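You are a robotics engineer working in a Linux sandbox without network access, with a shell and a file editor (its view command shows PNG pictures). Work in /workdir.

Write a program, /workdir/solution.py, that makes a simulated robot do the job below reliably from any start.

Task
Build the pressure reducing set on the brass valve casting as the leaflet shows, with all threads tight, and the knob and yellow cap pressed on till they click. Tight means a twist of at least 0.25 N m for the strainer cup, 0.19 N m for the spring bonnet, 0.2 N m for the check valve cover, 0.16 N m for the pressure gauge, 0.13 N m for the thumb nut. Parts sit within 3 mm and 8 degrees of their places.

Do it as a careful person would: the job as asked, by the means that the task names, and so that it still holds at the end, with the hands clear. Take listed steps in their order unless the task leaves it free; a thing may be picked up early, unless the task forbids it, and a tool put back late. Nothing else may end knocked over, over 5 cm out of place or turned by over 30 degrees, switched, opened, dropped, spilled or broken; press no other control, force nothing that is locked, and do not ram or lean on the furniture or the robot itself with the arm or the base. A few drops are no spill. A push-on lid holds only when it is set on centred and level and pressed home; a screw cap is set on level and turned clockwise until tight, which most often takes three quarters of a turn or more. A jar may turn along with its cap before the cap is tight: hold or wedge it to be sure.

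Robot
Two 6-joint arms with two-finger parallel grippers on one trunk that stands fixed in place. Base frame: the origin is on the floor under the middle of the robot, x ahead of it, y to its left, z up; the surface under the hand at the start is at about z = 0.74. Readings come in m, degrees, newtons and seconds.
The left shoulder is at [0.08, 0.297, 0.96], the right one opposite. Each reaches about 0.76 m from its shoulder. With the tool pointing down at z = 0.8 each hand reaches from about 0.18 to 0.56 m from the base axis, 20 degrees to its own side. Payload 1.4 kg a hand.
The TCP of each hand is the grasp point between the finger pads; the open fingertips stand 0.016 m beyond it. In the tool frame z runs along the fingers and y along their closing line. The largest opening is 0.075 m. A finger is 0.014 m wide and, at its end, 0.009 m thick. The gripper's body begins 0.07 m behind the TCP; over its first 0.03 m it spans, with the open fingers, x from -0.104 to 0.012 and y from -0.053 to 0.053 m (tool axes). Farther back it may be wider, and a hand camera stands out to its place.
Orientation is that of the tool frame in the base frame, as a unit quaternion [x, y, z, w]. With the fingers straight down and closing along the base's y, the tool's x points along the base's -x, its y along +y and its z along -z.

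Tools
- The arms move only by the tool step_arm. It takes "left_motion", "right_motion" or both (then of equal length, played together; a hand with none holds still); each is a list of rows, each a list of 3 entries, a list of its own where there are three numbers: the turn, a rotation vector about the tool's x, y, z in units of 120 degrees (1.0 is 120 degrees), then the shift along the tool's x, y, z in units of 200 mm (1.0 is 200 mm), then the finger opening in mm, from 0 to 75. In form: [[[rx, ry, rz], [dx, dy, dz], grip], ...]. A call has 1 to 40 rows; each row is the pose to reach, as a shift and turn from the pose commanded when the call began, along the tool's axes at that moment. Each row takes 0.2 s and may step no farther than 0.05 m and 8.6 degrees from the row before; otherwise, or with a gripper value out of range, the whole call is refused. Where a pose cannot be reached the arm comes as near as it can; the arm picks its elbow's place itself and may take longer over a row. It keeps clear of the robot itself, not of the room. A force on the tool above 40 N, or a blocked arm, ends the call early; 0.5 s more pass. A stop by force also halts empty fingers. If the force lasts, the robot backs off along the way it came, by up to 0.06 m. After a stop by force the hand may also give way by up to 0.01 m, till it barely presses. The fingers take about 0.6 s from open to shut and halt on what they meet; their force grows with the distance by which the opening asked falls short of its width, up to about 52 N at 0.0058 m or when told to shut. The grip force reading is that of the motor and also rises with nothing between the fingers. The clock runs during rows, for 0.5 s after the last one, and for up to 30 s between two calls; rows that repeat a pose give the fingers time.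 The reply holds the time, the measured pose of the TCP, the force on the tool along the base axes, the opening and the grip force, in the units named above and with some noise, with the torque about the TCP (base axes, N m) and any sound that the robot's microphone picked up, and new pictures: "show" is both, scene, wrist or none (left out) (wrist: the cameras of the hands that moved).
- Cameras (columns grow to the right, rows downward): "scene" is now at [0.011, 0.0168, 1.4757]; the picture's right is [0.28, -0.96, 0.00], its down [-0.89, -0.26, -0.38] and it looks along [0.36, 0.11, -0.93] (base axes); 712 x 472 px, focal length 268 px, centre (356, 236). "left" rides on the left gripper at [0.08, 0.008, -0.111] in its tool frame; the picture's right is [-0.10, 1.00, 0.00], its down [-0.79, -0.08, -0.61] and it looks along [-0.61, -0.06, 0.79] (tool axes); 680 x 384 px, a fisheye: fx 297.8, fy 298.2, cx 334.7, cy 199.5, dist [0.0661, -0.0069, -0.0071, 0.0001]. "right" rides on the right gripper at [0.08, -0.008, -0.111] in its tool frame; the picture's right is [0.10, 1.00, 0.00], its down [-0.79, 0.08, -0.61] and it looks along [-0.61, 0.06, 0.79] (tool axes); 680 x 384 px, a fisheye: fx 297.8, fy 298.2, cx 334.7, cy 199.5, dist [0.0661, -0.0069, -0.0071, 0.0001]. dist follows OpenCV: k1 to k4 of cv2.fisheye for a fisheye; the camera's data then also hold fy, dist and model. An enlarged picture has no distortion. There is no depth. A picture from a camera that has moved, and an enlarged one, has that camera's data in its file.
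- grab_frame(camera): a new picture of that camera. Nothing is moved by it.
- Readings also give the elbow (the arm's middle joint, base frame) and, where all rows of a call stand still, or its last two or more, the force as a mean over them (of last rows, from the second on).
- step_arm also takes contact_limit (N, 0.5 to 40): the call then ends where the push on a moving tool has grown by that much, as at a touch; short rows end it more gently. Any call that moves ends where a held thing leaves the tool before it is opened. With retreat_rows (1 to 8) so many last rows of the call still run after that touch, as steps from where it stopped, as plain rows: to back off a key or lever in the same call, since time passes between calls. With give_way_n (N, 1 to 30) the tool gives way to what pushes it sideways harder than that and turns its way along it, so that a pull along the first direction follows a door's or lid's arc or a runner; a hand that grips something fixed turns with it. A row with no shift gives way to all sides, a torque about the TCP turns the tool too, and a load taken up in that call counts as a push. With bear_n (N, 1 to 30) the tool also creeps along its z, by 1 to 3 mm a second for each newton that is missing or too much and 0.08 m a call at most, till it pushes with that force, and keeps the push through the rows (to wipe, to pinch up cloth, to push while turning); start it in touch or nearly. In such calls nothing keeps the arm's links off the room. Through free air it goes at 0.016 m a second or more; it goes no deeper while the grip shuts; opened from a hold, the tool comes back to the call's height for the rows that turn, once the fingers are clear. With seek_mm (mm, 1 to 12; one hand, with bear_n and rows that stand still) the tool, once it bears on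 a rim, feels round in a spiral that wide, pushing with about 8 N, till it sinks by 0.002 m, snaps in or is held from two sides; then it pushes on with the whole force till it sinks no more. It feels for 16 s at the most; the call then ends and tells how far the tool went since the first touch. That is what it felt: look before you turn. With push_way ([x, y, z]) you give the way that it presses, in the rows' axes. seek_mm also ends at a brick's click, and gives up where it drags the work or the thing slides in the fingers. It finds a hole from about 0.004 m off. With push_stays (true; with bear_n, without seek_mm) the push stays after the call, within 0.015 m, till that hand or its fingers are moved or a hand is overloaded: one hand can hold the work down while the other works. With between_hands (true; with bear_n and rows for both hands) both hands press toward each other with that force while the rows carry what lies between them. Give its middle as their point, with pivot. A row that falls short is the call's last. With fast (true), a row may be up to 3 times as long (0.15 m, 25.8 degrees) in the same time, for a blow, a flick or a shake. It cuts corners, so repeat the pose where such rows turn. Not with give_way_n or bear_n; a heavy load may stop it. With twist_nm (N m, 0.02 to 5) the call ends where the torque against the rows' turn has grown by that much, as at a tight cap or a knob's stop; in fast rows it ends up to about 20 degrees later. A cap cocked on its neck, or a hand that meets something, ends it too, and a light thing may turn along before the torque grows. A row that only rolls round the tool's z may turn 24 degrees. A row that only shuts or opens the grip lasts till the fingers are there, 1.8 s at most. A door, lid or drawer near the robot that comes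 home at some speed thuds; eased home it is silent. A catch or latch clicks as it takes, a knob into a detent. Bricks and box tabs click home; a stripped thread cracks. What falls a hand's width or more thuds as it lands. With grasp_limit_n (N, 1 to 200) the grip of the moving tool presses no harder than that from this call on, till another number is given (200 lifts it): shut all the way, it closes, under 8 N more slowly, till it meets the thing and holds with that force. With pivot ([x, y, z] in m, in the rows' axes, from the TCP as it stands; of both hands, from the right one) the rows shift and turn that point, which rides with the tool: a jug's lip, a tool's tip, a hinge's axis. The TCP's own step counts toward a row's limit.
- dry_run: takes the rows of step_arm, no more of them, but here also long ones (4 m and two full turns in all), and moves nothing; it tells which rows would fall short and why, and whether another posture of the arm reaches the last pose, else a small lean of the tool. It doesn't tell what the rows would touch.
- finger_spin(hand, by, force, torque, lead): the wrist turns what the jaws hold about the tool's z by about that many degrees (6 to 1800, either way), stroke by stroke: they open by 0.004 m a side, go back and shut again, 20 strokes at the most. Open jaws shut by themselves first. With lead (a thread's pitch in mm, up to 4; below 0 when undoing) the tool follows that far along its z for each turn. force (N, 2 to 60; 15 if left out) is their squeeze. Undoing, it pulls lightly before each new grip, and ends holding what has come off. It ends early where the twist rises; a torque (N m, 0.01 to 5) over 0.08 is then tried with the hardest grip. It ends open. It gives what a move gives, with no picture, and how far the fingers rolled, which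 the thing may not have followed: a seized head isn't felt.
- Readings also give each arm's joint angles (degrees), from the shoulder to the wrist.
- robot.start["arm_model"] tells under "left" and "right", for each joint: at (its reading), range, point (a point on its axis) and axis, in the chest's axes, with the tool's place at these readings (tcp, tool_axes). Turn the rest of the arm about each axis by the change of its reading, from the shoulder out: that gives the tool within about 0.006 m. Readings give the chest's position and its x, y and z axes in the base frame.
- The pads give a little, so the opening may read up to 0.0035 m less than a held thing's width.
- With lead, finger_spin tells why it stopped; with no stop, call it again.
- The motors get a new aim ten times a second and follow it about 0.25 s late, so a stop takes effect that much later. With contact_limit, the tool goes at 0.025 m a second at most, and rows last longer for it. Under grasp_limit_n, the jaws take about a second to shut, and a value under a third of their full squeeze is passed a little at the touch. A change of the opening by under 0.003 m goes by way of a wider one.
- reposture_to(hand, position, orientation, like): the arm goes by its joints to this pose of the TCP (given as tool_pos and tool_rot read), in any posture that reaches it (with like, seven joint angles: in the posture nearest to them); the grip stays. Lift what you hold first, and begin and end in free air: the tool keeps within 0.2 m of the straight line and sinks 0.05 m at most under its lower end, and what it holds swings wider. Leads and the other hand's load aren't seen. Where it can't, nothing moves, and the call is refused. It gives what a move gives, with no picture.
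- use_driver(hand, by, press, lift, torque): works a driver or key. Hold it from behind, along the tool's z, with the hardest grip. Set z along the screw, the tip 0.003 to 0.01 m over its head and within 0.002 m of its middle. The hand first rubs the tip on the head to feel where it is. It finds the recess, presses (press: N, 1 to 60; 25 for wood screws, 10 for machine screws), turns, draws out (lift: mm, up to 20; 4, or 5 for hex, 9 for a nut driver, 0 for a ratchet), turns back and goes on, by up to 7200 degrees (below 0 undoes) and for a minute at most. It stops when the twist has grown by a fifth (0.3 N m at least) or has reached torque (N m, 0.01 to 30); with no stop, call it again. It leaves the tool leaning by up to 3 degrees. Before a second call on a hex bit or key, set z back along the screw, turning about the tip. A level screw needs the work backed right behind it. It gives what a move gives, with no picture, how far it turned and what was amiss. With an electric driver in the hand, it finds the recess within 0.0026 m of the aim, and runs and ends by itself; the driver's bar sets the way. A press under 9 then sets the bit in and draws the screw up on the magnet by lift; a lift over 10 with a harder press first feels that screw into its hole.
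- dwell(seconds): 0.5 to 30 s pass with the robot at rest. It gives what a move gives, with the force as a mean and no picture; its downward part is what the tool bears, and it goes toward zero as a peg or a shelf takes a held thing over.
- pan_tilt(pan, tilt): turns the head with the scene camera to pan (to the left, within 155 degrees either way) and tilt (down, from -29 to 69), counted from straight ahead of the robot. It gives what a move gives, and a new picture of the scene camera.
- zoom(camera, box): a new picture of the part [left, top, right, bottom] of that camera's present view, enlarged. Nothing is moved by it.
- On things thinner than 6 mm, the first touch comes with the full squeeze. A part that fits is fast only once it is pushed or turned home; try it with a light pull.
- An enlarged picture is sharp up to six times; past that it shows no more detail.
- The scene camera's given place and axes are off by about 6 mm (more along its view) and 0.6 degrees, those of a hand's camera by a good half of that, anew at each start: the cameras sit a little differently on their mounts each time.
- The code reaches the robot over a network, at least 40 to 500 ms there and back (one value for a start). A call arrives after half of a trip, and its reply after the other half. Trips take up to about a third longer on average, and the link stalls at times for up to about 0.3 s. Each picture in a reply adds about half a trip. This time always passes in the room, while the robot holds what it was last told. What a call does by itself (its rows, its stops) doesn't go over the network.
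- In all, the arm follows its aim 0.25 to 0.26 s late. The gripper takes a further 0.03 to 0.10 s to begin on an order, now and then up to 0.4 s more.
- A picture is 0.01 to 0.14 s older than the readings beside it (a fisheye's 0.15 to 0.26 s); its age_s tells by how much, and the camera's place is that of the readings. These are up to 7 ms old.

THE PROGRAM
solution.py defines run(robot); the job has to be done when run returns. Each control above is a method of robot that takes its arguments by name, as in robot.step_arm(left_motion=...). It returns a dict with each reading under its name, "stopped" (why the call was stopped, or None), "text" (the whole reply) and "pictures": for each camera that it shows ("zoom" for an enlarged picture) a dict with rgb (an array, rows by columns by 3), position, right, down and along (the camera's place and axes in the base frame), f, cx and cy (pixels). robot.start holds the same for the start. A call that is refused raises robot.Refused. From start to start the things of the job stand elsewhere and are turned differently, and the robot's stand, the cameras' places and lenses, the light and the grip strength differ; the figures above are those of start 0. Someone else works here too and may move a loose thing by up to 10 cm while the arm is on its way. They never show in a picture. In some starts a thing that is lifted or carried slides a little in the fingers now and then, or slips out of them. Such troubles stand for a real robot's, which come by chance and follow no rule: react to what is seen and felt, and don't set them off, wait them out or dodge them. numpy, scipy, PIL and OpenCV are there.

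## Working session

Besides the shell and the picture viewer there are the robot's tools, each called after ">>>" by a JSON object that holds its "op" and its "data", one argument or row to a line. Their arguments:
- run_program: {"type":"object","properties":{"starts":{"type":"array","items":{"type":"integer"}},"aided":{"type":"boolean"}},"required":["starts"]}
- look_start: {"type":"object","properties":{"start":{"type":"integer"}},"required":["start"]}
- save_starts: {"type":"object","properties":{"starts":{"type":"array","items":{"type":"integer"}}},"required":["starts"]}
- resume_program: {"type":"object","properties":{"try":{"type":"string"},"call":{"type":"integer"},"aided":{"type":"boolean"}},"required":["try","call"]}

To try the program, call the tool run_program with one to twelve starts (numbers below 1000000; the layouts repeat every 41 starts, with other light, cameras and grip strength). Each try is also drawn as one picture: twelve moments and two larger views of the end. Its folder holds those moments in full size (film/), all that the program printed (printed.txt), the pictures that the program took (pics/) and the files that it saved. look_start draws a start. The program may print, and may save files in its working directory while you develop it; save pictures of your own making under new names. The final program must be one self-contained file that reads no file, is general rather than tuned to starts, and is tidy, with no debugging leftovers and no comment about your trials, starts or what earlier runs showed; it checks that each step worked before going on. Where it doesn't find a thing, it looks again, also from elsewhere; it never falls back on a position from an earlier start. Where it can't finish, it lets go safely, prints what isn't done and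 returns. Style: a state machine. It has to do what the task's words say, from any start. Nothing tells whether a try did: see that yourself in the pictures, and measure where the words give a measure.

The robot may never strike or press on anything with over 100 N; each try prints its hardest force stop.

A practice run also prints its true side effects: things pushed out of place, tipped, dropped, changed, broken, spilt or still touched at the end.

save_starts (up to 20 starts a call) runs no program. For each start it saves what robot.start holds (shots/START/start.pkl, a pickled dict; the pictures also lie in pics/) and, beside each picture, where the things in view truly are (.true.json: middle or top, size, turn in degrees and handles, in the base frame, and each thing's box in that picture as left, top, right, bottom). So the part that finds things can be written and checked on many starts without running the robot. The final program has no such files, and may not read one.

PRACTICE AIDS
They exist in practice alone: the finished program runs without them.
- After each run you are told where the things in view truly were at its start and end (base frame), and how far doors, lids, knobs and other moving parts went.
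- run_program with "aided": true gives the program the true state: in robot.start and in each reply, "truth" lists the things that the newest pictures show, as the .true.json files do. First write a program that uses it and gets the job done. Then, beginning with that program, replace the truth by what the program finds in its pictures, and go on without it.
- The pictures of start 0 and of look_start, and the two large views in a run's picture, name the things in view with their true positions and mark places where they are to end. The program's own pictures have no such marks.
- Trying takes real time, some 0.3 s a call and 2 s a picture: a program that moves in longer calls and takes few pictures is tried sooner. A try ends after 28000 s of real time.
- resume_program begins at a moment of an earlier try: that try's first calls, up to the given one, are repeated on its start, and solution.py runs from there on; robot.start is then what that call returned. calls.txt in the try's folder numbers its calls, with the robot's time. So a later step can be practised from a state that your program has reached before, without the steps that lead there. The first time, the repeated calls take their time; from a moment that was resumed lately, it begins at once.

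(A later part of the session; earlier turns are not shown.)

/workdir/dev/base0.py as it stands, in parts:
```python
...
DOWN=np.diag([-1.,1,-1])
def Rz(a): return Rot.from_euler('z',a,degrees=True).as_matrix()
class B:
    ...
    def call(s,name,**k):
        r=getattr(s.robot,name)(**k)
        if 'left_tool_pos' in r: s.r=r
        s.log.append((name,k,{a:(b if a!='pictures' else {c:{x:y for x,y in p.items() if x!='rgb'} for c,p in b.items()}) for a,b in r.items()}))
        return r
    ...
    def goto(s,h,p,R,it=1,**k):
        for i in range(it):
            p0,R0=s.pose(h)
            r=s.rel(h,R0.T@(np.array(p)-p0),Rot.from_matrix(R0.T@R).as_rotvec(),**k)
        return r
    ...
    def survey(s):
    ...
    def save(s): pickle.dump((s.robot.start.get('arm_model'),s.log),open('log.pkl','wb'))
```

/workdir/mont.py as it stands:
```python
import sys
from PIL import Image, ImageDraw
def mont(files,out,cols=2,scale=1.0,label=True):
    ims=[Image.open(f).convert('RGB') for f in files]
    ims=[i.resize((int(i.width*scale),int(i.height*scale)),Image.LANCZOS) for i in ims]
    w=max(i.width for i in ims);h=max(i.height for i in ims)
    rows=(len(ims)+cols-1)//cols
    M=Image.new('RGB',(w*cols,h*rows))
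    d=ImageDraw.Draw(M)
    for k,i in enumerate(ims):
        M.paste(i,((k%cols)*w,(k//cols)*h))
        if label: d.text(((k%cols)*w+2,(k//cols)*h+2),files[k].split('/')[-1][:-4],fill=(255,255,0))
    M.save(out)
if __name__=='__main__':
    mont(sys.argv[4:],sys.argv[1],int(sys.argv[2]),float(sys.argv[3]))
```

>>> {"op": "run_program", "data": {
  "starts": [1],
  "aided": true
}}

```text
start 1: the program ran to its end; ended at 130 s after 133 calls; force stops 0; side effects: none; picture: runs/005_start1/film.png
truly, at the start (base frame, m): valve casting middle [0.465, -0.198, 0.773], turned 86.0 degrees; strainer mesh middle [0.552, 0.32, 0.794], turned -90.0 degrees; cup seal middle [0.414, 0.32, 0.766], turned -90.0 degrees; reducer cartridge middle [0.48, 0.389, 0.757], turned 51.0 degrees; diaphragm middle [0.414, 0.25, 0.771], turned -90.0 degrees; slip ring middle [0.372, 0.4, 0.745], turned -157.0 degrees; coil spring middle [0.339, 0.325, 0.774], turned -102.0 degrees; spring plate middle [0.363, 0.013, 0.763], turned -54.0 degrees; check valve middle [0.387, 0.182, 0.772], turned -28.0 degrees; fibre washer middle [0.414, 0.11, 0.766], turned -90.0 degrees; stop lever middle [0.35, 0.224, 0.766], turned -90.0 degrees; strainer cup middle [0.541, 0.098, 0.785], turned 9.0 degrees; spring bonnet middle [0.58, 0.261, 0.791], turned 46.0 degrees; setting knob middle [0.538, 0.394, 0.749], turned 76.0 degrees; check valve cover middle [0.352, -0.162, 0.753], turned 94.0 degrees; test point cap middle [0.3, 0.236, 0.748], turned 105.0 degrees
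truly, at the end (base frame, m): valve casting middle [0.465, -0.198, 0.773], turned 86.0 degrees; strainer mesh middle [0.552, 0.32, 0.794], turned -90.0 degrees; cup seal middle [0.414, 0.32, 0.766], turned -90.0 degrees; reducer cartridge middle [0.48, 0.389, 0.757], turned 51.0 degrees; diaphragm middle [0.414, 0.25, 0.771], turned -90.0 degrees; slip ring middle [0.372, 0.4, 0.745], turned -157.0 degrees; coil spring middle [0.339, 0.325, 0.774], turned -102.0 degrees; spring plate middle [0.363, 0.013, 0.763], turned -54.0 degrees; check valve middle [0.387, 0.182, 0.772], turned -28.0 degrees; fibre washer middle [0.414, 0.11, 0.766], turned -90.0 degrees; stop lever middle [0.35, 0.224, 0.766], turned -90.0 degrees; strainer cup middle [0.541, 0.098, 0.785], turned 9.0 degrees; spring bonnet middle [0.58, 0.261, 0.791], turned 46.0 degrees; setting knob middle [0.538, 0.394, 0.749], turned 76.0 degrees; check valve cover middle [0.352, -0.162, 0.753], turned 94.0 degrees; test point cap middle [0.3, 0.236, 0.748], turned 105.0 degrees
 0.    0.11] [-0.7 -1.1 -1.5] [-0.34  0.11 -0.11] [1.8, 0.8, -0.6]
0.35 -0.25 0.9 45 [ 4.3 -1.6  2. ] [-0.08 -0.41 -0.59] [-1.1 -1.5  0.2] [ 0.06  0.15 -0.08] [4.6, 0.4, 0.2]
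0.35 -0.25 0.9 90 [-1.5  1.5  0.1] [ 0.    0.32 -0.16] [ 0.4  0.3 -0.3] [ 0.08 -0.08  0.65] [0.6, 1.4, 0.1]
0.35 -0.25 0.9 0 [-1.4  1.8  0.8] [ 0.23 -0.92  0.8 ] [-1.2 -1.2  0.3] [ 0.11 -0.11 -0.23] [-3.7, 0.2, -1.6]
0.35 -0.25 0.9 -45 [ 2.4  0.5 -1.6] [0.01 0.62 0.23] [-0.9  0.5 -0.5] [-0.02  0.26 -0.18] [3.4, 0.7, 0.4]
0.35 -0.25 0.9 -90 [0.9 0.4 0.7] [-0.    0.16  0.16] [-0.4 -0.5 -0.3] [-0.    0.16 -0.16] [3.2, 0.7, -0.1]
0.35 -0.25 0.9 0 [-1.6 -2.5  1.8] [ 0.   -0.92 -1.15] [ 0.1 -0.7  0.3] [-0.11 -0.23 -0.11] [-3.7, -1.5, -0.6]
0.25 -0.25 0.9 0 [ 4.3 -1.  -0.8] [-0.34  0.46  0.69] [-0.7 -0.1  0.4] [-0.11  0.23  0.23] [4.6, -1.2, 0.7]
0.47 -0.25 0.9 0 [-4.4  2.9  6.2] [ 0.11 -0.8  -0.23] [ 0.1 -1.1 -0.5] [ 0.23  0.   -0.11] [-6.9, -0.4, -1.4]
0.35 -0.25 0.9 0 [ 2.9 -1.8 -4. ] [0.   1.15 0.  ] [-1.1  1.2 -0.9] [0.11 0.   0.11] [3.5, -0.7, 0.2]
0.35 -0.25 0.84 0 [3.2 1.3 5.9] [ 0.34 -1.26  0.  ] [-0.1 -0.3 -0.1] [ 0.11 -0.34 -0.11] [0.4, -0.3, 2.0]
0.35 -0.25 0.98 0 [  0.3   1.2 -12.5] [-0.34  1.95  0.11] [0.7 0.  2.7] [ 0.   -0.34 -0.11] [4.9, 0.3, 1.2]
0.35 -0.05 0.9 0 [-1.7 -3.4  8. ] [ 0.   -0.46  0.11] [-0.5 -0.1  0.1] [ 0.   -0.23  0.11] [-3.3, -2.1, 0.7]
0.3 0.05 0.9 50 [ 2.4  0.4 -0.2] [ 0.3  -0.37 -0.82] [ 0.9  1.3 -0.3] [ 0.2  -0.16 -0.1 ] [-0.8, -2.5, 0.2]
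0.35 -0.25 0.9 0 [ 3.4  2.2 -3. ] [-0.69  1.15  0.92] [-0.4 -0.4  1.2] [-0.34 -0.34  0.34] [3.4, 1.8, 1.0]
0.35 -0.4 0.9 0 [-2.8 -1.7 -0.2] [-0.23 -0.46 -0.69] [ 1.3 -1.   0.8] [ 0.23 -0.23 -0.23] [-3.2, 1.2, -1.6]
0.35 -0.25 0.9 0 [-1.1 -0.6  1.5] [0.46 0.57 0.46] [-0.5  1.6  1. ] [0.11 0.11 0.11] [4.3, 0.3, 0.3]
0.35 0.25 0.9 0 [-2.9 -2.8  0.8] [-0.57  0.46 -0.69] [-0.9 -0.9  0.6] [-0.11  0.   -0.23]
0.35 0.25 0.9 60 [ 1.1 -0.1 -2.4] [ 0.14  0.21 -0.16] [-0.1 -0.2  0.2] [ 0.11 -0.2   0.1 ]
0.35 0.25 0.9 0 [-0.4  3.4  2. ] [ 0.   -0.69  1.38] [ 0.8 -0.3  0.6] [ 0.   -0.23  0.  ]
0.35 0.25 0.9 -60 [ 0.  -0.1 -2.7] [ 0.26  0.91 -0.  ] [ 0.2 -0.9 -0.2] [-0.04  0.16 -0.1 ]
0.25 0.25 0.9 0 [ 1.3 -1.4 -0.8] [-0.11 -0.23 -1.38] [ 0.  -0.4  0.4] [-0.23 -0.46  0.  ]
0.47 0.25 0.9 0 [-2.9  0.9  4.8] [ 0.11 -0.34  1.03] [-0.1  1.9 -0.2] [ 0.11  0.11 -0.23]
0.35 0.05 0.9 -40 [ 0.   5.2 -4.7] [0.06 0.83 0.59] [ 0.3 -1.5 -0.3] [-0.29 -0.14 -0.35]
0.35 0.4 0.9 0 [ 1.5 -1.7  1.8] [ 0.46 -0.69 -0.46] [ 0.8 -0.5  1.1] [0.11 0.   0.  ]
```

```bash
cd /workdir; head -c 6500 runs/005_start1/printed.txt
```

```text
repost (array([ 2.3, -1.1,  4.6]), array([ 0.34, -1.03,  0.11]))
it (array([-0.1,  0.3, -0.8]), array([ 0.23,  0.34, -0.23])) [2.3, -0.2, -0.5]
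it (array([-1.3,  0.7, -1.5]), array([ 0.11,  0.46, -0.11])) [1.8, 0.5, 1.2]
it (array([-1.3,  0.3, -1.5]), array([0.  , 0.46, 0.  ])) [-0.4, -0.8, -0.1]
it (array([-0.9, -0.1, -1.4]), array([-0.34,  0.34,  0.  ])) [-1.8, -1.4, -0.6]
t: 12.2
left_tool_pos: [0.0996, 0.6192, 1.0011]
left_tool_rot: [-0.003, 1.0, 0.004, -0.001]
left_contact_force: [-0.1, -3.8, -1.9]
left_torque: [0.02, -0.01, 0.01]
left_grip_width: 0.0749
left_grasp_force: 0.2
left_joint angles: [-75.2, 12.5, 0.0, 85.8, 81.2, 90.3, -74.9]
left_elbow: [0.0827, 0.3761, 1.2148]
right_tool_pos: [0.3491, -0.2501, 0.8986]
right_tool_rot: [0.0, 1.0, -0.003, -0.003]
right_contact_force: [-1.8, -1.4, -0.6]
right_torque: [0.07, 0.04, -0.04]
right_grip_width: 0.0748
right_grasp_force: 0.0
right_joint angles: [8.7, 17.0, 0.0, 103.8, 59.6, 90.3, 8.6]
right_elbow: [0.1584, -0.2855, 1.2112]
right joints allow a turn about the tool's z of: [110.0, -130.0]
chest position: [-0.0001, -0.0001, 0.9601]
chest axes: [[1.0, 0.0, 0.0], [0.0, 1.0, 0.0], [0.0, 0.0, 1.0]]
head pan, tilt: [0.0, 62.0]
0 1 [-0.9  0.  -1.3] [-0.34  0.34  0.11] [-0.9, -1.1, -0.1] 13.1
0 1 [-0.9 -0.4 -1.4] [-0.34  0.34  0.11] [-1.6, -0.2, -0.1] 13.9
0 1 [-0.1  0.1 -0.7] [-0.34  0.23  0.11] [-3.7, -0.1, -1.5] 14.7
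0 1 [ 1.  -0.3 -0.2] [-0.34  0.    0.11] [-3.9, -0.7, -1.1] 15.5
0 1 [ 2.3 -0.1  0.4] [-0.34 -0.23  0.11] [-2.7, 0.2, -1.2] 16.4
0 1 [ 2.8 -0.2 -0.2] [-0.34 -0.11  0.11] [-3.4, -0.4, -1.9] 17.2
0 -1 [ 2.9 -0.1 -0.1] [-0.34 -0.23  0.11] [-2.5, -0.6, -0.6] 18.0
0 -1 [ 2.9  0.  -0.1] [-0.34 -0.23  0.11] [-1.3, 0.9, 0.2] 18.9
0 -1 [ 2.9  0.4 -0.1] [-0.34 -0.23  0.23] [-0.6, -0.7, 0.9] 19.7
0 -1 [ 2.9  0.5 -0.1] [-0.34 -0.23  0.23] [-0.5, -0.5, 0.2] 20.5
0 -1 [ 3.   0.4 -0.1] [-0.34 -0.23  0.23] [1.4, 0.5, 0.3] 21.3
0 -1 [ 2.2  0.5 -0.4] [-0.34  0.    0.23] [2.2, 0.1, 0.7] 22.1
1 1 [ 2.2  0.8 -0.5] [-0.34  0.    0.23] [2.6, 0.0, 1.1] 22.9
1 1 [ 1.9  1.6 -0.6] [-0.34  0.    0.46] [2.0, -0.4, 0.3] 23.8
1 1 [ 1.8  1.7 -0.7] [-0.34  0.    0.46] [2.4, -0.4, 1.1] 24.6
1 1 [ 1.5  2.9 -0.5] [-0.34  0.    0.46] [1.4, -0.1, 0.2] 25.4
1 1 [ 1.4  4.  -0.6] [-0.34  0.    0.46] [1.1, 0.4, -0.1] 26.2
1 1 [ 1.   5.7 -0.6] [-0.34  0.    0.46] [2.4, -1.0, 0.3] 27.1
1 -1 [ 0.8  5.5 -1. ] [-0.34  0.    0.46] [2.2, -0.6, -0.9] 27.9
1 -1 [ 0.8  5.4 -1. ] [-0.34  0.    0.46] [0.1, -0.3, 0.2] 28.8
1 -1 [ 1.   4.8 -0.8] [-0.34  0.    0.34] [1.3, 0.4, 0.9] 29.6
1 -1 [ 1.   3.8 -1. ] [-0.34  0.    0.34] [1.5, -1.1, -0.1] 30.4
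1 -1 [ 0.6  3.3 -1.3] [-0.34  0.11  0.34] [-0.7, 1.5, -0.3] 31.2
1 -1 [ 0.5  3.3 -1.2] [-0.34  0.11  0.34] [1.5, 1.0, 1.0] 32.0
2 1 [ 0.3  3.2 -1.1] [-0.34  0.11  0.34] [2.8, 1.7, -0.4] 32.9
2 1 [ 0.4  2.  -1.1] [-0.34  0.11  0.34] [3.3, 2.0, 0.7] 33.7
2 1 [-0.1  2.1 -1. ] [-0.34  0.23  0.34] [1.3, 0.2, -1.6] 34.6
2 1 [ 0.   2.1 -1. ] [-0.34  0.23  0.34] [0.1, 0.1, 0.0] 35.4
2 1 [-1.6  1.7 -0.6] [-0.34  0.57  0.46] [0.1, 0.7, -2.4] 36.2
2 1 [-1.6  1.8 -0.5] [-0.34  0.57  0.46] [0.4, 0.9, -1.9] 37.0
2 -1 [-1.5  1.7 -0.4] [-0.34  0.57  0.46] [-0.5, 0.1, -1.4] 37.9
2 -1 [-1.4  1.8 -0.5] [-0.34  0.57  0.46] [0.1, 0.5, -0.4] 38.7
2 -1 [-1.2  1.4 -0.5] [-0.34  0.46  0.46] [-0.3, 0.9, -1.5] 39.5
2 -1 [-1.1  1.6 -0.6] [-0.34  0.46  0.46] [1.4, 1.4, -0.7] 40.3
2 -1 [-0.8  1.7 -0.6] [-0.46  0.46  0.46] [2.2, -0.1, 0.2] 41.2
2 -1 [ 0.1  1.7 -0.7] [-0.34  0.34  0.34] [2.6, 0.9, 0.5] 42.0
[ 0.   1.6 -0.7] [-0.34  0.34  0.34]
0.35 -0.25 0.9 0 [-0.7  0.6 -1.4] [-0.23  0.    0.11] [-0.7 -1.1 -1.5] [-0.34  0.11 -0.11] [1.8, 0.8, -0.6]
0.35 -0.25 0.9 45 [ 4.3 -1.6  2. ] [-0.08 -0.41 -0.59] [-1.1 -1.5  0.2] [ 0.06  0.15 -0.08] [4.6, 0.4, 0.2]
0.35 -0.25 0.9 90 [-1.5  1.5  0.1] [ 0.    0.32 -0.16] [ 0.4  0.3 -0.3] [ 0.08 -0.08  0.65] [0.6, 1.4, 0.1]
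0.35 -0.25 0.9 0 [-1.4  1.8  0.8] [ 0.23 -0.92  0.8 ] [-1.2 -1.2  0.3] [ 0.11 -0.11 -0.23] [-3.7, 0.2, -1.6]
0.35 -0.25 0.9 -45 [ 2.4  0.5 -1.6] [0.01 0.62 0.23] [-0.9  0.5 -0.5] [-0.02  0.26 -0.18] [3.4, 0.7, 0.4]
0.35 -0.25 0.9 -90 [0.9 0.4 0.7] [-0.    0.16  0.16] [-0.4 -0.5 -0.3] [-0.    0.16 -0.16] [3.2, 0.7, -0.1]
0.35 -0.25 0.9 0 [-1.6 -2.5  1.8] [ 0.   -0.92 -1.15] [ 0.1 -0.7  0.3] [-0.11 -0.23 -0.11] [-3.7, -1.5, -0.6]
0.25 -0.25 0.9 0 [ 4.3 -1.  -0.8] [-0.34  0.46  0.69] [-0.7 -0.1  0.4] [-0.11  0.23  0.23] [4.6, -1.2, 0.7]
0.47 -0.25 0.9 0 [-4.4  2.9  6.2] [ 0.11 -0.8  -0.23] [ 0.1 -1.1 -0.5] [ 0.23  0.   -0.11] [-6.9, -0.4, -1.4]
0.35 -0.25 0.9 0 [ 2.9 -1.8 -4. ] [0.   1.15 0.  ] [-1.1  1.2 -0.9] [0.11 0.   0.11] [3.5, -0.7, 0.2]
0.35 -0.25 0.84 0 [3.2 1.3 5.9] [ 0.34 -1.26  0.  ] [-0.1 -0.3 -0.1] [ 0.11 -0.34 -0.11] [0.4, -0.3, 2.0]
0.35 -0.25 0.98 0 [  0.3   1.2 -12.5] [-0.34  1.95  0.11] [0.7 0.  2.7] [ 0.   -0.34 -0.11] [4.9, 0.3, 1.2]
0.35 -0.05 0.9 0 [-1.7 -3.4  8. ] [ 0.   -0.46  0.11] [-0.5 -0.1  0.1] [ 0.   -0.23  0.11] [-3.3, -2.1, 0.7]
0.3 0.05 0.9 50 [ 2.4  0.4 -0.2] [ 0.3  -0.37 -0.82] [ 0.9  1.3 -0.3] [ 0.2  -0.16 -0.1 ] [-0.8, -2.5, 0.2]
0.35 -0.25 0.9 0 [ 3.4  2.2 -3. ] [-0.69  1.15  0.92] [-0.4 -0.4  1.2] [-0.34 -0.34  0.34] [3.4, 1.8, 1.0]
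0.35 -0.4 0.9 0 [-2.8 -1.7 -0.2] [-0.23 -0.46 -0.69] [ 1.3 -1.   0.8] [ 0.23 -0.23 -0.23] [-3.2, 1.2, -1.6]
0.35 -0.25 0.9 0 [-1.1 -0.6  1.5] [0.46 0.57 0.46] [-0.5  1.6  1. ] [0.11 0.11 0.11] [4.3, 0.3, 0.3]
0.35 0.25 0.9 0 [-2.9 -2.8  0.8] [-0.57  0.46 -0.69] [-0.9 -0.9  0.6] [-0.11  0.   -0.23]
0.35 0.25 0.9 60 [ 1.1 -0.1 -2.4] [ 0.14  0.21 -0.16] [-0.1 -0.2  0.2] [ 0.11 -0.2   0.1 ]
0.35 0.25 0.9 0 [-0.4  3.4  2. ] [ 0.   -0.69  1.38] [ 0.8 -0.3  0.6] [ 0.   -0.23  0.  ]
0.35 0.25 0.9 -60 [ 0.  -0.1 -2.7] [ 0.26  0.91 -0.  ] [ 0.2 -0.9 -0.2] [-0.04  0.16 -0.1 ]
0.25 0.25 0.9 0 [ 1.3 -1.4 -0.8] [-0.11 -0.23 -1.38] [ 0.  -0.4  0.4] [-0.23 -0.46  0.  ]
0.47 0.25 0.9 0 [-2.9  0.9  4.8] [ 0.11 -0.34  1.03] [-0.1  1.9 -0.2] [ 0.11  0.11 -0.23]
0.35 0.05 0.9 -40 [ 0.   5.2 -4.7] [0.06 0.83 0.59] [ 0.3 -1.5 -0.3] [-0.29 -0.14 -0.35]
0.35 0.4 0.9 0 [ 1.5 -1.7  1.8] [ 0.46 -0.69 -0.46] [ 0.8 -0.5  1.1] [0.11 0.   0.  ]
```

```bash
cd /workdir; P=runs/005_start1/pics; ls $P | grep -v json | tr '\n' ' '; python3 mont.py tmp/a.png 2 1 $(ls $P/*right.png | sed -n '2p;4p;12p') $(ls $P/*left.png | sed -n '2p')
```

```text
000_left.png 000_right.png 000_scene.png 003_scene.png 004_zoom.png 005_zoom.png 006_zoom.png 007_zoom.png 008_zoom.png 009_zoom.png 010_zoom.png 011_zoom.png 012_zoom.png 013_zoom.png 014_zoom.png 015_zoom.png 067_right.png 070_right.png 074_right.png 078_right.png 081_right.png 085_right.png 088_right.png 092_right.png 095_right.png 099_right.png 102_right.png 106_right.png 109_right.png 113_right.png 116_right.png 120_right.png 124_right.png 129_left.png 132_left.png 136_left.png 139_left.png 143_left.png 146_left.png 150_left.png 153_left.png 
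```

View /workdir/tmp/a.png

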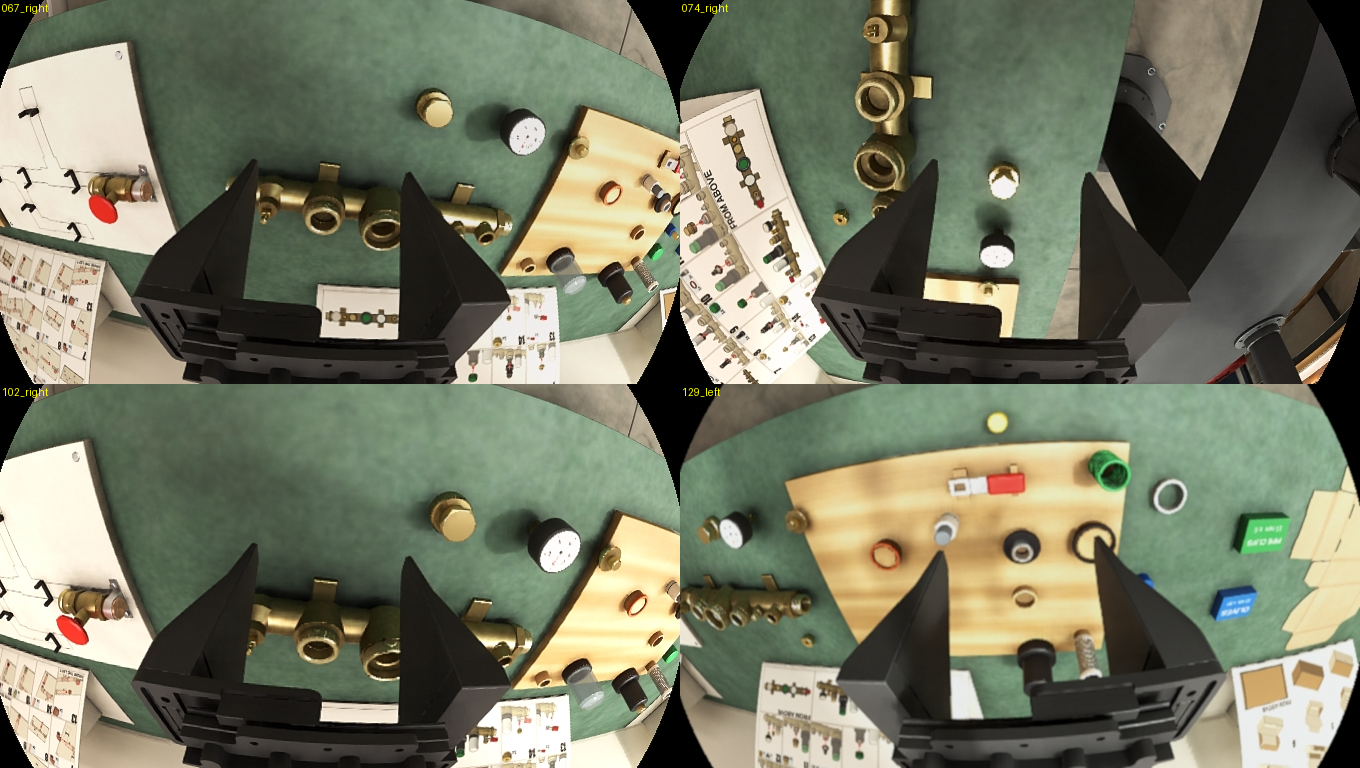

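```bash
cd /workdir; cat > dev/vis0.py <<'EOF'
import numpy as np, cv2, json, glob, pickle
from scipy.spatial.transform import Rotation as Rot
from scipy.optimize import least_squares
np.set_printoptions(precision=2,suppress=True,linewidth=200)
class Cam:
    def __init__(s,p):
        s.rgb=p.get('rgb'); s.p=np.array(p['position'],float)
        R=np.array([p['right'],p['down'],p['along']],float).T
        u,_,vt=np.linalg.svd(R); s.R=u@vt
        s.f=p['f']; s.fy=p.get('fy',p['f']); s.cx=p['cx']; s.cy=p['cy']
        s.k=np.array(p['dist']) if p.get('model')=='fisheye' else None
    def moved(s,p,R):
        c=Cam.__new__(Cam); c.__dict__.update(s.__dict__); c.p=p; c.R=R; return c
    def project(s,X):
        d=(np.asarray(X)-s.p)@s.R
        if s.k is None:
            z=np.maximum(d[...,2],1e-6); return np.stack([s.cx+s.f*d[...,0]/z,s.cy+s.fy*d[...,1]/z],-1)
        r=np.hypot(d[...,0],d[...,1])+1e-12; t=np.minimum(np.arctan2(r,d[...,2]),1.5); t2=t*t
        g=t*(1+t2*(s.k[0]+t2*(s.k[1]+t2*(s.k[2]+t2*s.k[3]))))/r
        return np.stack([s.cx+s.f*d[...,0]*g,s.cy+s.fy*d[...,1]*g],-1)
    def ray(s,uv):
        uv=np.asarray(uv,float); x=(uv[...,0]-s.cx)/s.f; y=(uv[...,1]-s.cy)/s.fy
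        if s.k is None: d=np.stack([x,y,np.ones_like(x)],-1)
        else:
            td=np.hypot(x,y)+1e-12; t=td.copy()
            for _ in range(8):
                t2=t*t; t=td/(1+t2*(s.k[0]+t2*(s.k[1]+t2*(s.k[2]+t2*s.k[3]))))
            d=np.stack([x/td*np.sin(t),y/td*np.sin(t),np.cos(t)],-1)
        d=d@s.R.T; return d/np.linalg.norm(d,axis=-1,keepdims=True)
    def on_plane(s,uv,z):
        d=s.ray(uv); return s.p+d*((z-s.p[2])/d[...,2])[...,None]
def load(path):
    p=json.load(open(path[:-4]+'.json')); p['rgb']=cv2.imread(path)[:,:,::-1].copy(); return Cam(p)
def grid(x0,y0,nx,ny,res,z=0.74):
    X,Y=np.meshgrid(x0+res*np.arange(nx),y0+res*np.arange(ny),indexing='ij'); return np.stack([X,Y,np.full_like(X,z)],-1)
def matmask(rgb):
    f=cv2.GaussianBlur(rgb,(0,0),1).astype(np.float32)+1
    r,g,b=f[...,0],f[...,1],f[...,2]
    m=(g>r*1.1)&(g<r*1.9)&(g>b*1.0)&(g<b*1.55)&(g>25)
    return cv2.erode(m.astype(np.uint8),np.ones((5,5),np.uint8))
def texture(c,G,res,pre=0):
    uv=c.project(G).astype(np.float32)
    L=np.log(c.rgb.astype(np.float32)@np.float32([.3,.55,.15])+4)
    if pre: L=cv2.GaussianBlur(L,(0,0),pre)
    m=cv2.remap(matmask(c.rgb).astype(np.float32),uv[...,0],uv[...,1],cv2.INTER_LINEAR)>0.99
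    L=cv2.remap(L,uv[...,0],uv[...,1],cv2.INTER_LINEAR); w=m.astype(np.float32)
    bl=lambda s:cv2.GaussianBlur(L*w,(0,0),s/res)/(cv2.GaussianBlur(w,(0,0),s/res)+1e-4)
    T=bl(0.0013)-bl(0.005)
    return np.clip(T,-0.05,0.05)*w,w
EOF
cat > dev/t1.py <<'EOF'
from vis0 import *
run='../runs/005_start1'
G=grid(0.1,-0.65,700,1300,0.001)
S=np.zeros(G.shape[:2],np.float32);W=S.copy()
for f in sorted(glob.glob(run+'/pics/*zoom.png')):
    T,w=texture(load(f),G,0.001,0.8); w=cv2.distanceTransform(w.astype(np.uint8),cv2.DIST_L2,3); S+=T*w;W+=w
S/=W+1e-6
c=load(run+'/pics/067_right.png'); T,w=texture(c,G,0.001)
cv2.imwrite('../tmp/a.png',np.clip(np.vstack([S[100:600,100:900],T[100:600,100:900]])*4000+128,0,255))
EOF
cd dev; python3 t1.py
```

```text
[ WARN:0@5.587] global loadsave.cpp:1063 imwrite_ Unsupported depth image for selected encoder is fallbacked to CV_8U.
```

View /workdir/tmp/a.png

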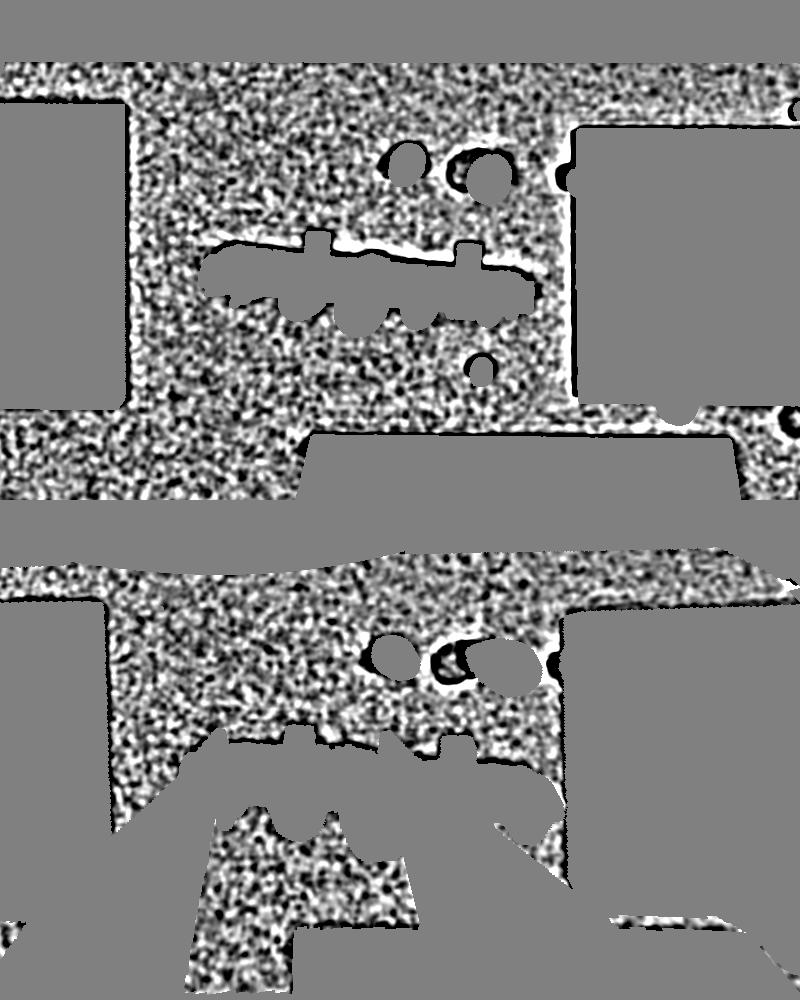

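```bash
cd /workdir/dev; cat >> vis0.py <<'EOF'
X0,Y0,RES=0.1,-0.65,0.001
GG=grid(X0,Y0,700,1300,RES)
def build_map(cams):
    S=np.zeros(GG.shape[:2],np.float32);W=S.copy()
    for c in cams:
        T,w=texture(c,GG,RES,0.8); w=cv2.distanceTransform(w.astype(np.uint8),cv2.DIST_L2,3); S+=T*w;W+=w
    return S/(W+1e-6)*(W>3),(W>3).astype(np.float32)
def match(c,S,W,search,half=18,step=18):
    o=c.on_plane([340,130],0.74); i0=int(np.clip((o[0]-X0)/RES-260,0,180)); j0=int(np.clip((o[1]-Y0)/RES-300,0,700))
    G=GG[i0:i0+520,j0:j0+600]
    T,w=texture(c,G,RES); w=cv2.erode(w,np.ones((5,5))); T*=w
    A=[];B=[];Q=[]
    for i in range(half,G.shape[0]-half,step):
        for j in range(half,G.shape[1]-half,step):
            if w[i-half:i+half+1,j-half:j+half+1].mean()<0.7: continue
            a,b=i+i0,j+j0; m=half+search
            if a<m or b<m or a+m>=S.shape[0] or b+m>=S.shape[1]: continue
            r=cv2.matchTemplate(S[a-m:a+m+1,b-m:b+m+1],T[i-half:i+half+1,j-half:j+half+1],cv2.TM_CCOEFF_NORMED)
            _,q,_,(x,y)=cv2.minMaxLoc(r)
            if q<0.45 or not(0<x<2*search and 0<y<2*search): continue
            dx=.5*(r[y,x-1]-r[y,x+1])/(r[y,x-1]-2*q+r[y,x+1]); dy=.5*(r[y-1,x]-r[y+1,x])/(r[y-1,x]-2*q+r[y+1,x])
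            A.append(G[i,j]);B.append(G[i,j]+RES*np.array([y+dy-search,x+dx-search,0]));Q.append(q)
    return np.array(A),np.array(B),np.array(Q)
def locate(c,S,W,verbose=False):
    for search,sc in ((35,0.004),(6,0.001),(3,0.0004)):
        A,B,Q=match(c,S,W,search)
        if len(A)<8: return None,None
        d=(A-c.p)@c.R
        def res(x):
            R=Rot.from_rotvec(x[3:]).as_matrix()@c.R; p=c.p+x[:3]; e=d@R.T
            return ((p+e*((0.74-p[2])/e[:,2:]))-B)[:,:2].ravel()
        x=np.zeros(6); x[:2]=np.median(B-A,0)[:2]
        r=least_squares(res,x,loss='cauchy',f_scale=sc,x_scale=[1,1,1,4,4,4]); x=r.x
        c=c.moved(c.p+x[:3],Rot.from_rotvec(x[3:]).as_matrix()@c.R)
        e=np.linalg.norm(res(x).reshape(-1,2),axis=1)
        if verbose: print(len(A),np.median(e)*1000,np.median(Q))
    sd=np.sqrt(np.diag(np.linalg.inv(r.jac.T@r.jac)))*np.median(e)*2
    return c,(len(A),np.median(e)*1000,sd[:3].max()*1000,np.degrees(sd[3:].max()))
EOF
cat > t2.py <<'EOF'
from vis0 import *
import time,sys
run='../runs/005_start1'
am,log=pickle.load(open(run+'/log.pkl','rb'))
S,W=build_map([load(f) for f in sorted(glob.glob(run+'/pics/*zoom.png'))])
for n,(name,k,r) in enumerate(log):
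    pass
out=[]
frames=[(i,l) for i,l in enumerate(log) if l[0]=='grab_frame']
files=sorted(glob.glob(run+'/pics/*right.png')+glob.glob(run+'/pics/*left.png'))[2:]
print(frames[0][1][2].keys())
for (i,(name,k,r)),f in zip(frames,files):
    h=k['camera']; c=load(f); t=time.time(); c2,q=locate(c,S,W)
    rr=log[i-1][2]
    if c2 is None: print(f,'fail'); continue
    p=np.array(rr[h+'_tool_pos']); dR=c2.R@c.R.T; p2=c2.p+dR@(p-c.p)
    print(h[0],p,np.array(rr[h+'_joint angles']).round().astype(int),'dp',(p2-p)*1000,'dr',np.degrees(Rot.from_matrix(dR).as_rotvec()),np.array(q),round(time.time()-t,1))
EOF
python3 t2.py
```

```text
dict_keys(['stopped', 'text', 'taken', 'truth', 'pictures'])
r [ 0.35 -0.25  0.9 ] [  8  17   0 104  59  90   9] dp [ 5.75 24.59 -6.22] dr [-1.15 -0.44 -1.53] [243.     0.49   0.56   0.09] 0.9
r [ 0.35 -0.25  0.9 ] [ 14  15   0 106  59  90 -31] dp [ 3.64 21.43 -5.93] dr [-1.   -0.69 -1.83] [224.     0.41   0.37   0.06] 0.8
r [ 0.35 -0.25  0.9 ] [ 18  10   0 112  58  90 -73] dp [ 2.32 20.71 -4.18] dr [-1.03 -0.64 -1.69] [178.     0.47   0.69   0.12] 0.9
r [ 0.35 -0.25  0.9 ] [  8  16   0 104  59  90   8] dp [ 5.92 24.12 -5.89] dr [-1.15 -0.57 -1.46] [245.     0.49   0.57   0.09] 0.8
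r [ 0.35 -0.25  0.9 ] [  4  13   0 108  59  90  49] dp [ 8.23 22.73 -5.84] dr [-1.03  0.15 -1.41] [212.     0.51   0.54   0.11] 0.9
r [ 0.35 -0.25  0.9 ] [  1   7   0 116  57  90  91] dp [ 9.4  20.61 -4.57] dr [-0.75  0.71 -1.44] [181.     0.26   0.35   0.06] 0.6
r [ 0.35 -0.25  0.9 ] [  8  16   0 104  59  90   9] dp [ 6.41 22.65 -5.76] dr [-1.18 -0.58 -1.84] [240.     0.5    0.62   0.1 ] 0.7
r [ 0.25 -0.25  0.9 ] [ 12  -4   0 127  57  90  12] dp [ 9.03 21.77 -6.8 ] dr [-1.37 -0.53 -1.78] [170.     0.31   0.39   0.05] 0.8
r [ 0.47 -0.25  0.9 ] [ 6 44  0 61 74 90  6] dp [ 5.12 24.87 -5.94] dr [-0.98 -0.35 -1.51] [205.     0.57   0.62   0.13] 0.8
r [ 0.35 -0.25  0.9 ] [  9  16   0 104  59  90   9] dp [ 5.78 22.82 -6.12] dr [-1.16 -0.38 -1.81] [243.     0.46   0.54   0.09] 0.9
r [ 0.35 -0.25  0.84] [  8  22   0 112  46  90   9] dp [ 6.66 24.73 -3.92] dr [-1.25 -0.31 -1.64] [199.     0.43   0.38   0.07] 0.8
r [ 0.35 -0.25  0.98] [ 8 14  0 88 78 90  9] dp [ 4.9  22.1  -9.05] dr [-0.85 -0.35 -1.57] [262.     0.52   0.88   0.12] 1.4
r [ 0.35 -0.05  0.9 ] [37 34  0 79 67 90 37] dp [ 8.39 17.55 -4.32] dr [-1.6  -0.95 -1.9 ] [198.     0.53   0.53   0.08] 0.8
r [0.3  0.05 0.9 ] [55 48  0 55 77 90  5] dp [ 9.19 14.06 -4.49] dr [-1.13 -1.58 -1.78] [83.    0.31  0.51  0.09] 0.5
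r [ 0.35 -0.25  0.9 ] [  9  16   0 104  60  90   8] dp [ 5.8  23.71 -6.11] dr [-1.2  -0.46 -1.48] [241.     0.47   0.55   0.09] 0.7
r [ 0.35 -0.4   0.9 ] [-17  19   0 100  60  90 -17] dp [ 5.57 29.28 -7.6 ] dr [-0.73 -0.09 -1.82] [216.     0.41   0.54   0.11] 0.7
r [ 0.35 -0.25  0.9 ] [  9  17   0 104  60  90   9] dp [ 6.   22.8  -6.16] dr [-1.09 -0.4  -1.77] [244.     0.49   0.58   0.09] 0.8
l [0.35 0.25 0.9 ] [  9  17   0 104  60  90   8] dp [11.83 12.89  1.49] dr [0.54 1.08 2.03] [143.     0.51   0.59   0.11] 0.8
l [0.35 0.25 0.9 ] [  2  11   0 111  58  90  62] dp [14.03 16.39  0.1 ] dr [0.66 1.16 2.36] [85.    0.3   0.91  0.14] 0.6
l [0.35 0.25 0.9 ] [  9  17   0 104  60  90   9] dp [12.07 14.32  1.53] dr [0.59 0.94 2.33] [139.     0.68   0.79   0.13] 0.6
l [0.35 0.25 0.9 ] [ 16  14   0 107  59  90 -44] dp [ 7.   15.65  2.11] dr [0.48 1.04 2.66] [52.    0.31  0.85  0.15] 0.6
l [0.25 0.25 0.9 ] [ 12  -5   0 127  57  90  12] dp [10.92 13.43  0.99] dr [0.65 0.6  2.07] [126.     0.27   0.66   0.14] 0.6
l [0.47 0.25 0.9 ] [ 6 44  0 61 74 90  6] dp [12.52 12.85 -2.15] dr [0.93 0.56 2.27] [142.     0.27   0.49   0.08] 0.8
l [0.35 0.05 0.9 ] [41 36  0 75 69 90  0] dp [ 9.43 17.69 -2.01] dr [1.7  0.61 2.45] [125.     0.38   0.53   0.07] 0.6
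l [0.35 0.4  0.9 ] [-16  19   0 100  60  90 -16] dp [14.11 10.81  2.83] dr [-0.39  0.8   2.56] [148.     0.62   1.03   0.17] 0.7
```

```bash
cd /workdir; cat dev/base0.py > solution.py; cat >> solution.py <<'EOF'
def run(robot):
    b=B(robot); b.survey()
    def Rt(ax,a): return Rot.from_euler(ax,a,degrees=True).as_matrix()
    for h,sg in (('right',-1),('left',1)):
        first=True
        for (x,y,z,yaw,ty,tx) in [(0.38,0.42,0.92,-20,0,0),(0.38,0.3,0.92,60,0,0),(0.38,0.3,0.92,-70,0,0),(0.45,0.25,0.92,0,-30,0),(0.36,0.2,0.92,0,0,25),(0.32,0.05,0.92,-45,0,0)]:
            p=np.array([x,y*sg,z]);R=Rz(yaw*sg)@Rt('y',ty)@Rt('x',tx*sg)@DOWN
            if first: b.call('reposture_to',hand=h,position=list(p),orientation=list(Rot.from_matrix(R).as_quat()))
            b.goto(h,p,R,hold=1,show='wrist')
            if first:
                b.call('zoom',camera=h,box=[225,115,455,245]); first=False
        b.call('reposture_to',hand=h,position=[0.1,0.6*sg,1.0],orientation=[0,1,0,0])
    b.save()
EOF
```

```text
(no output)
```

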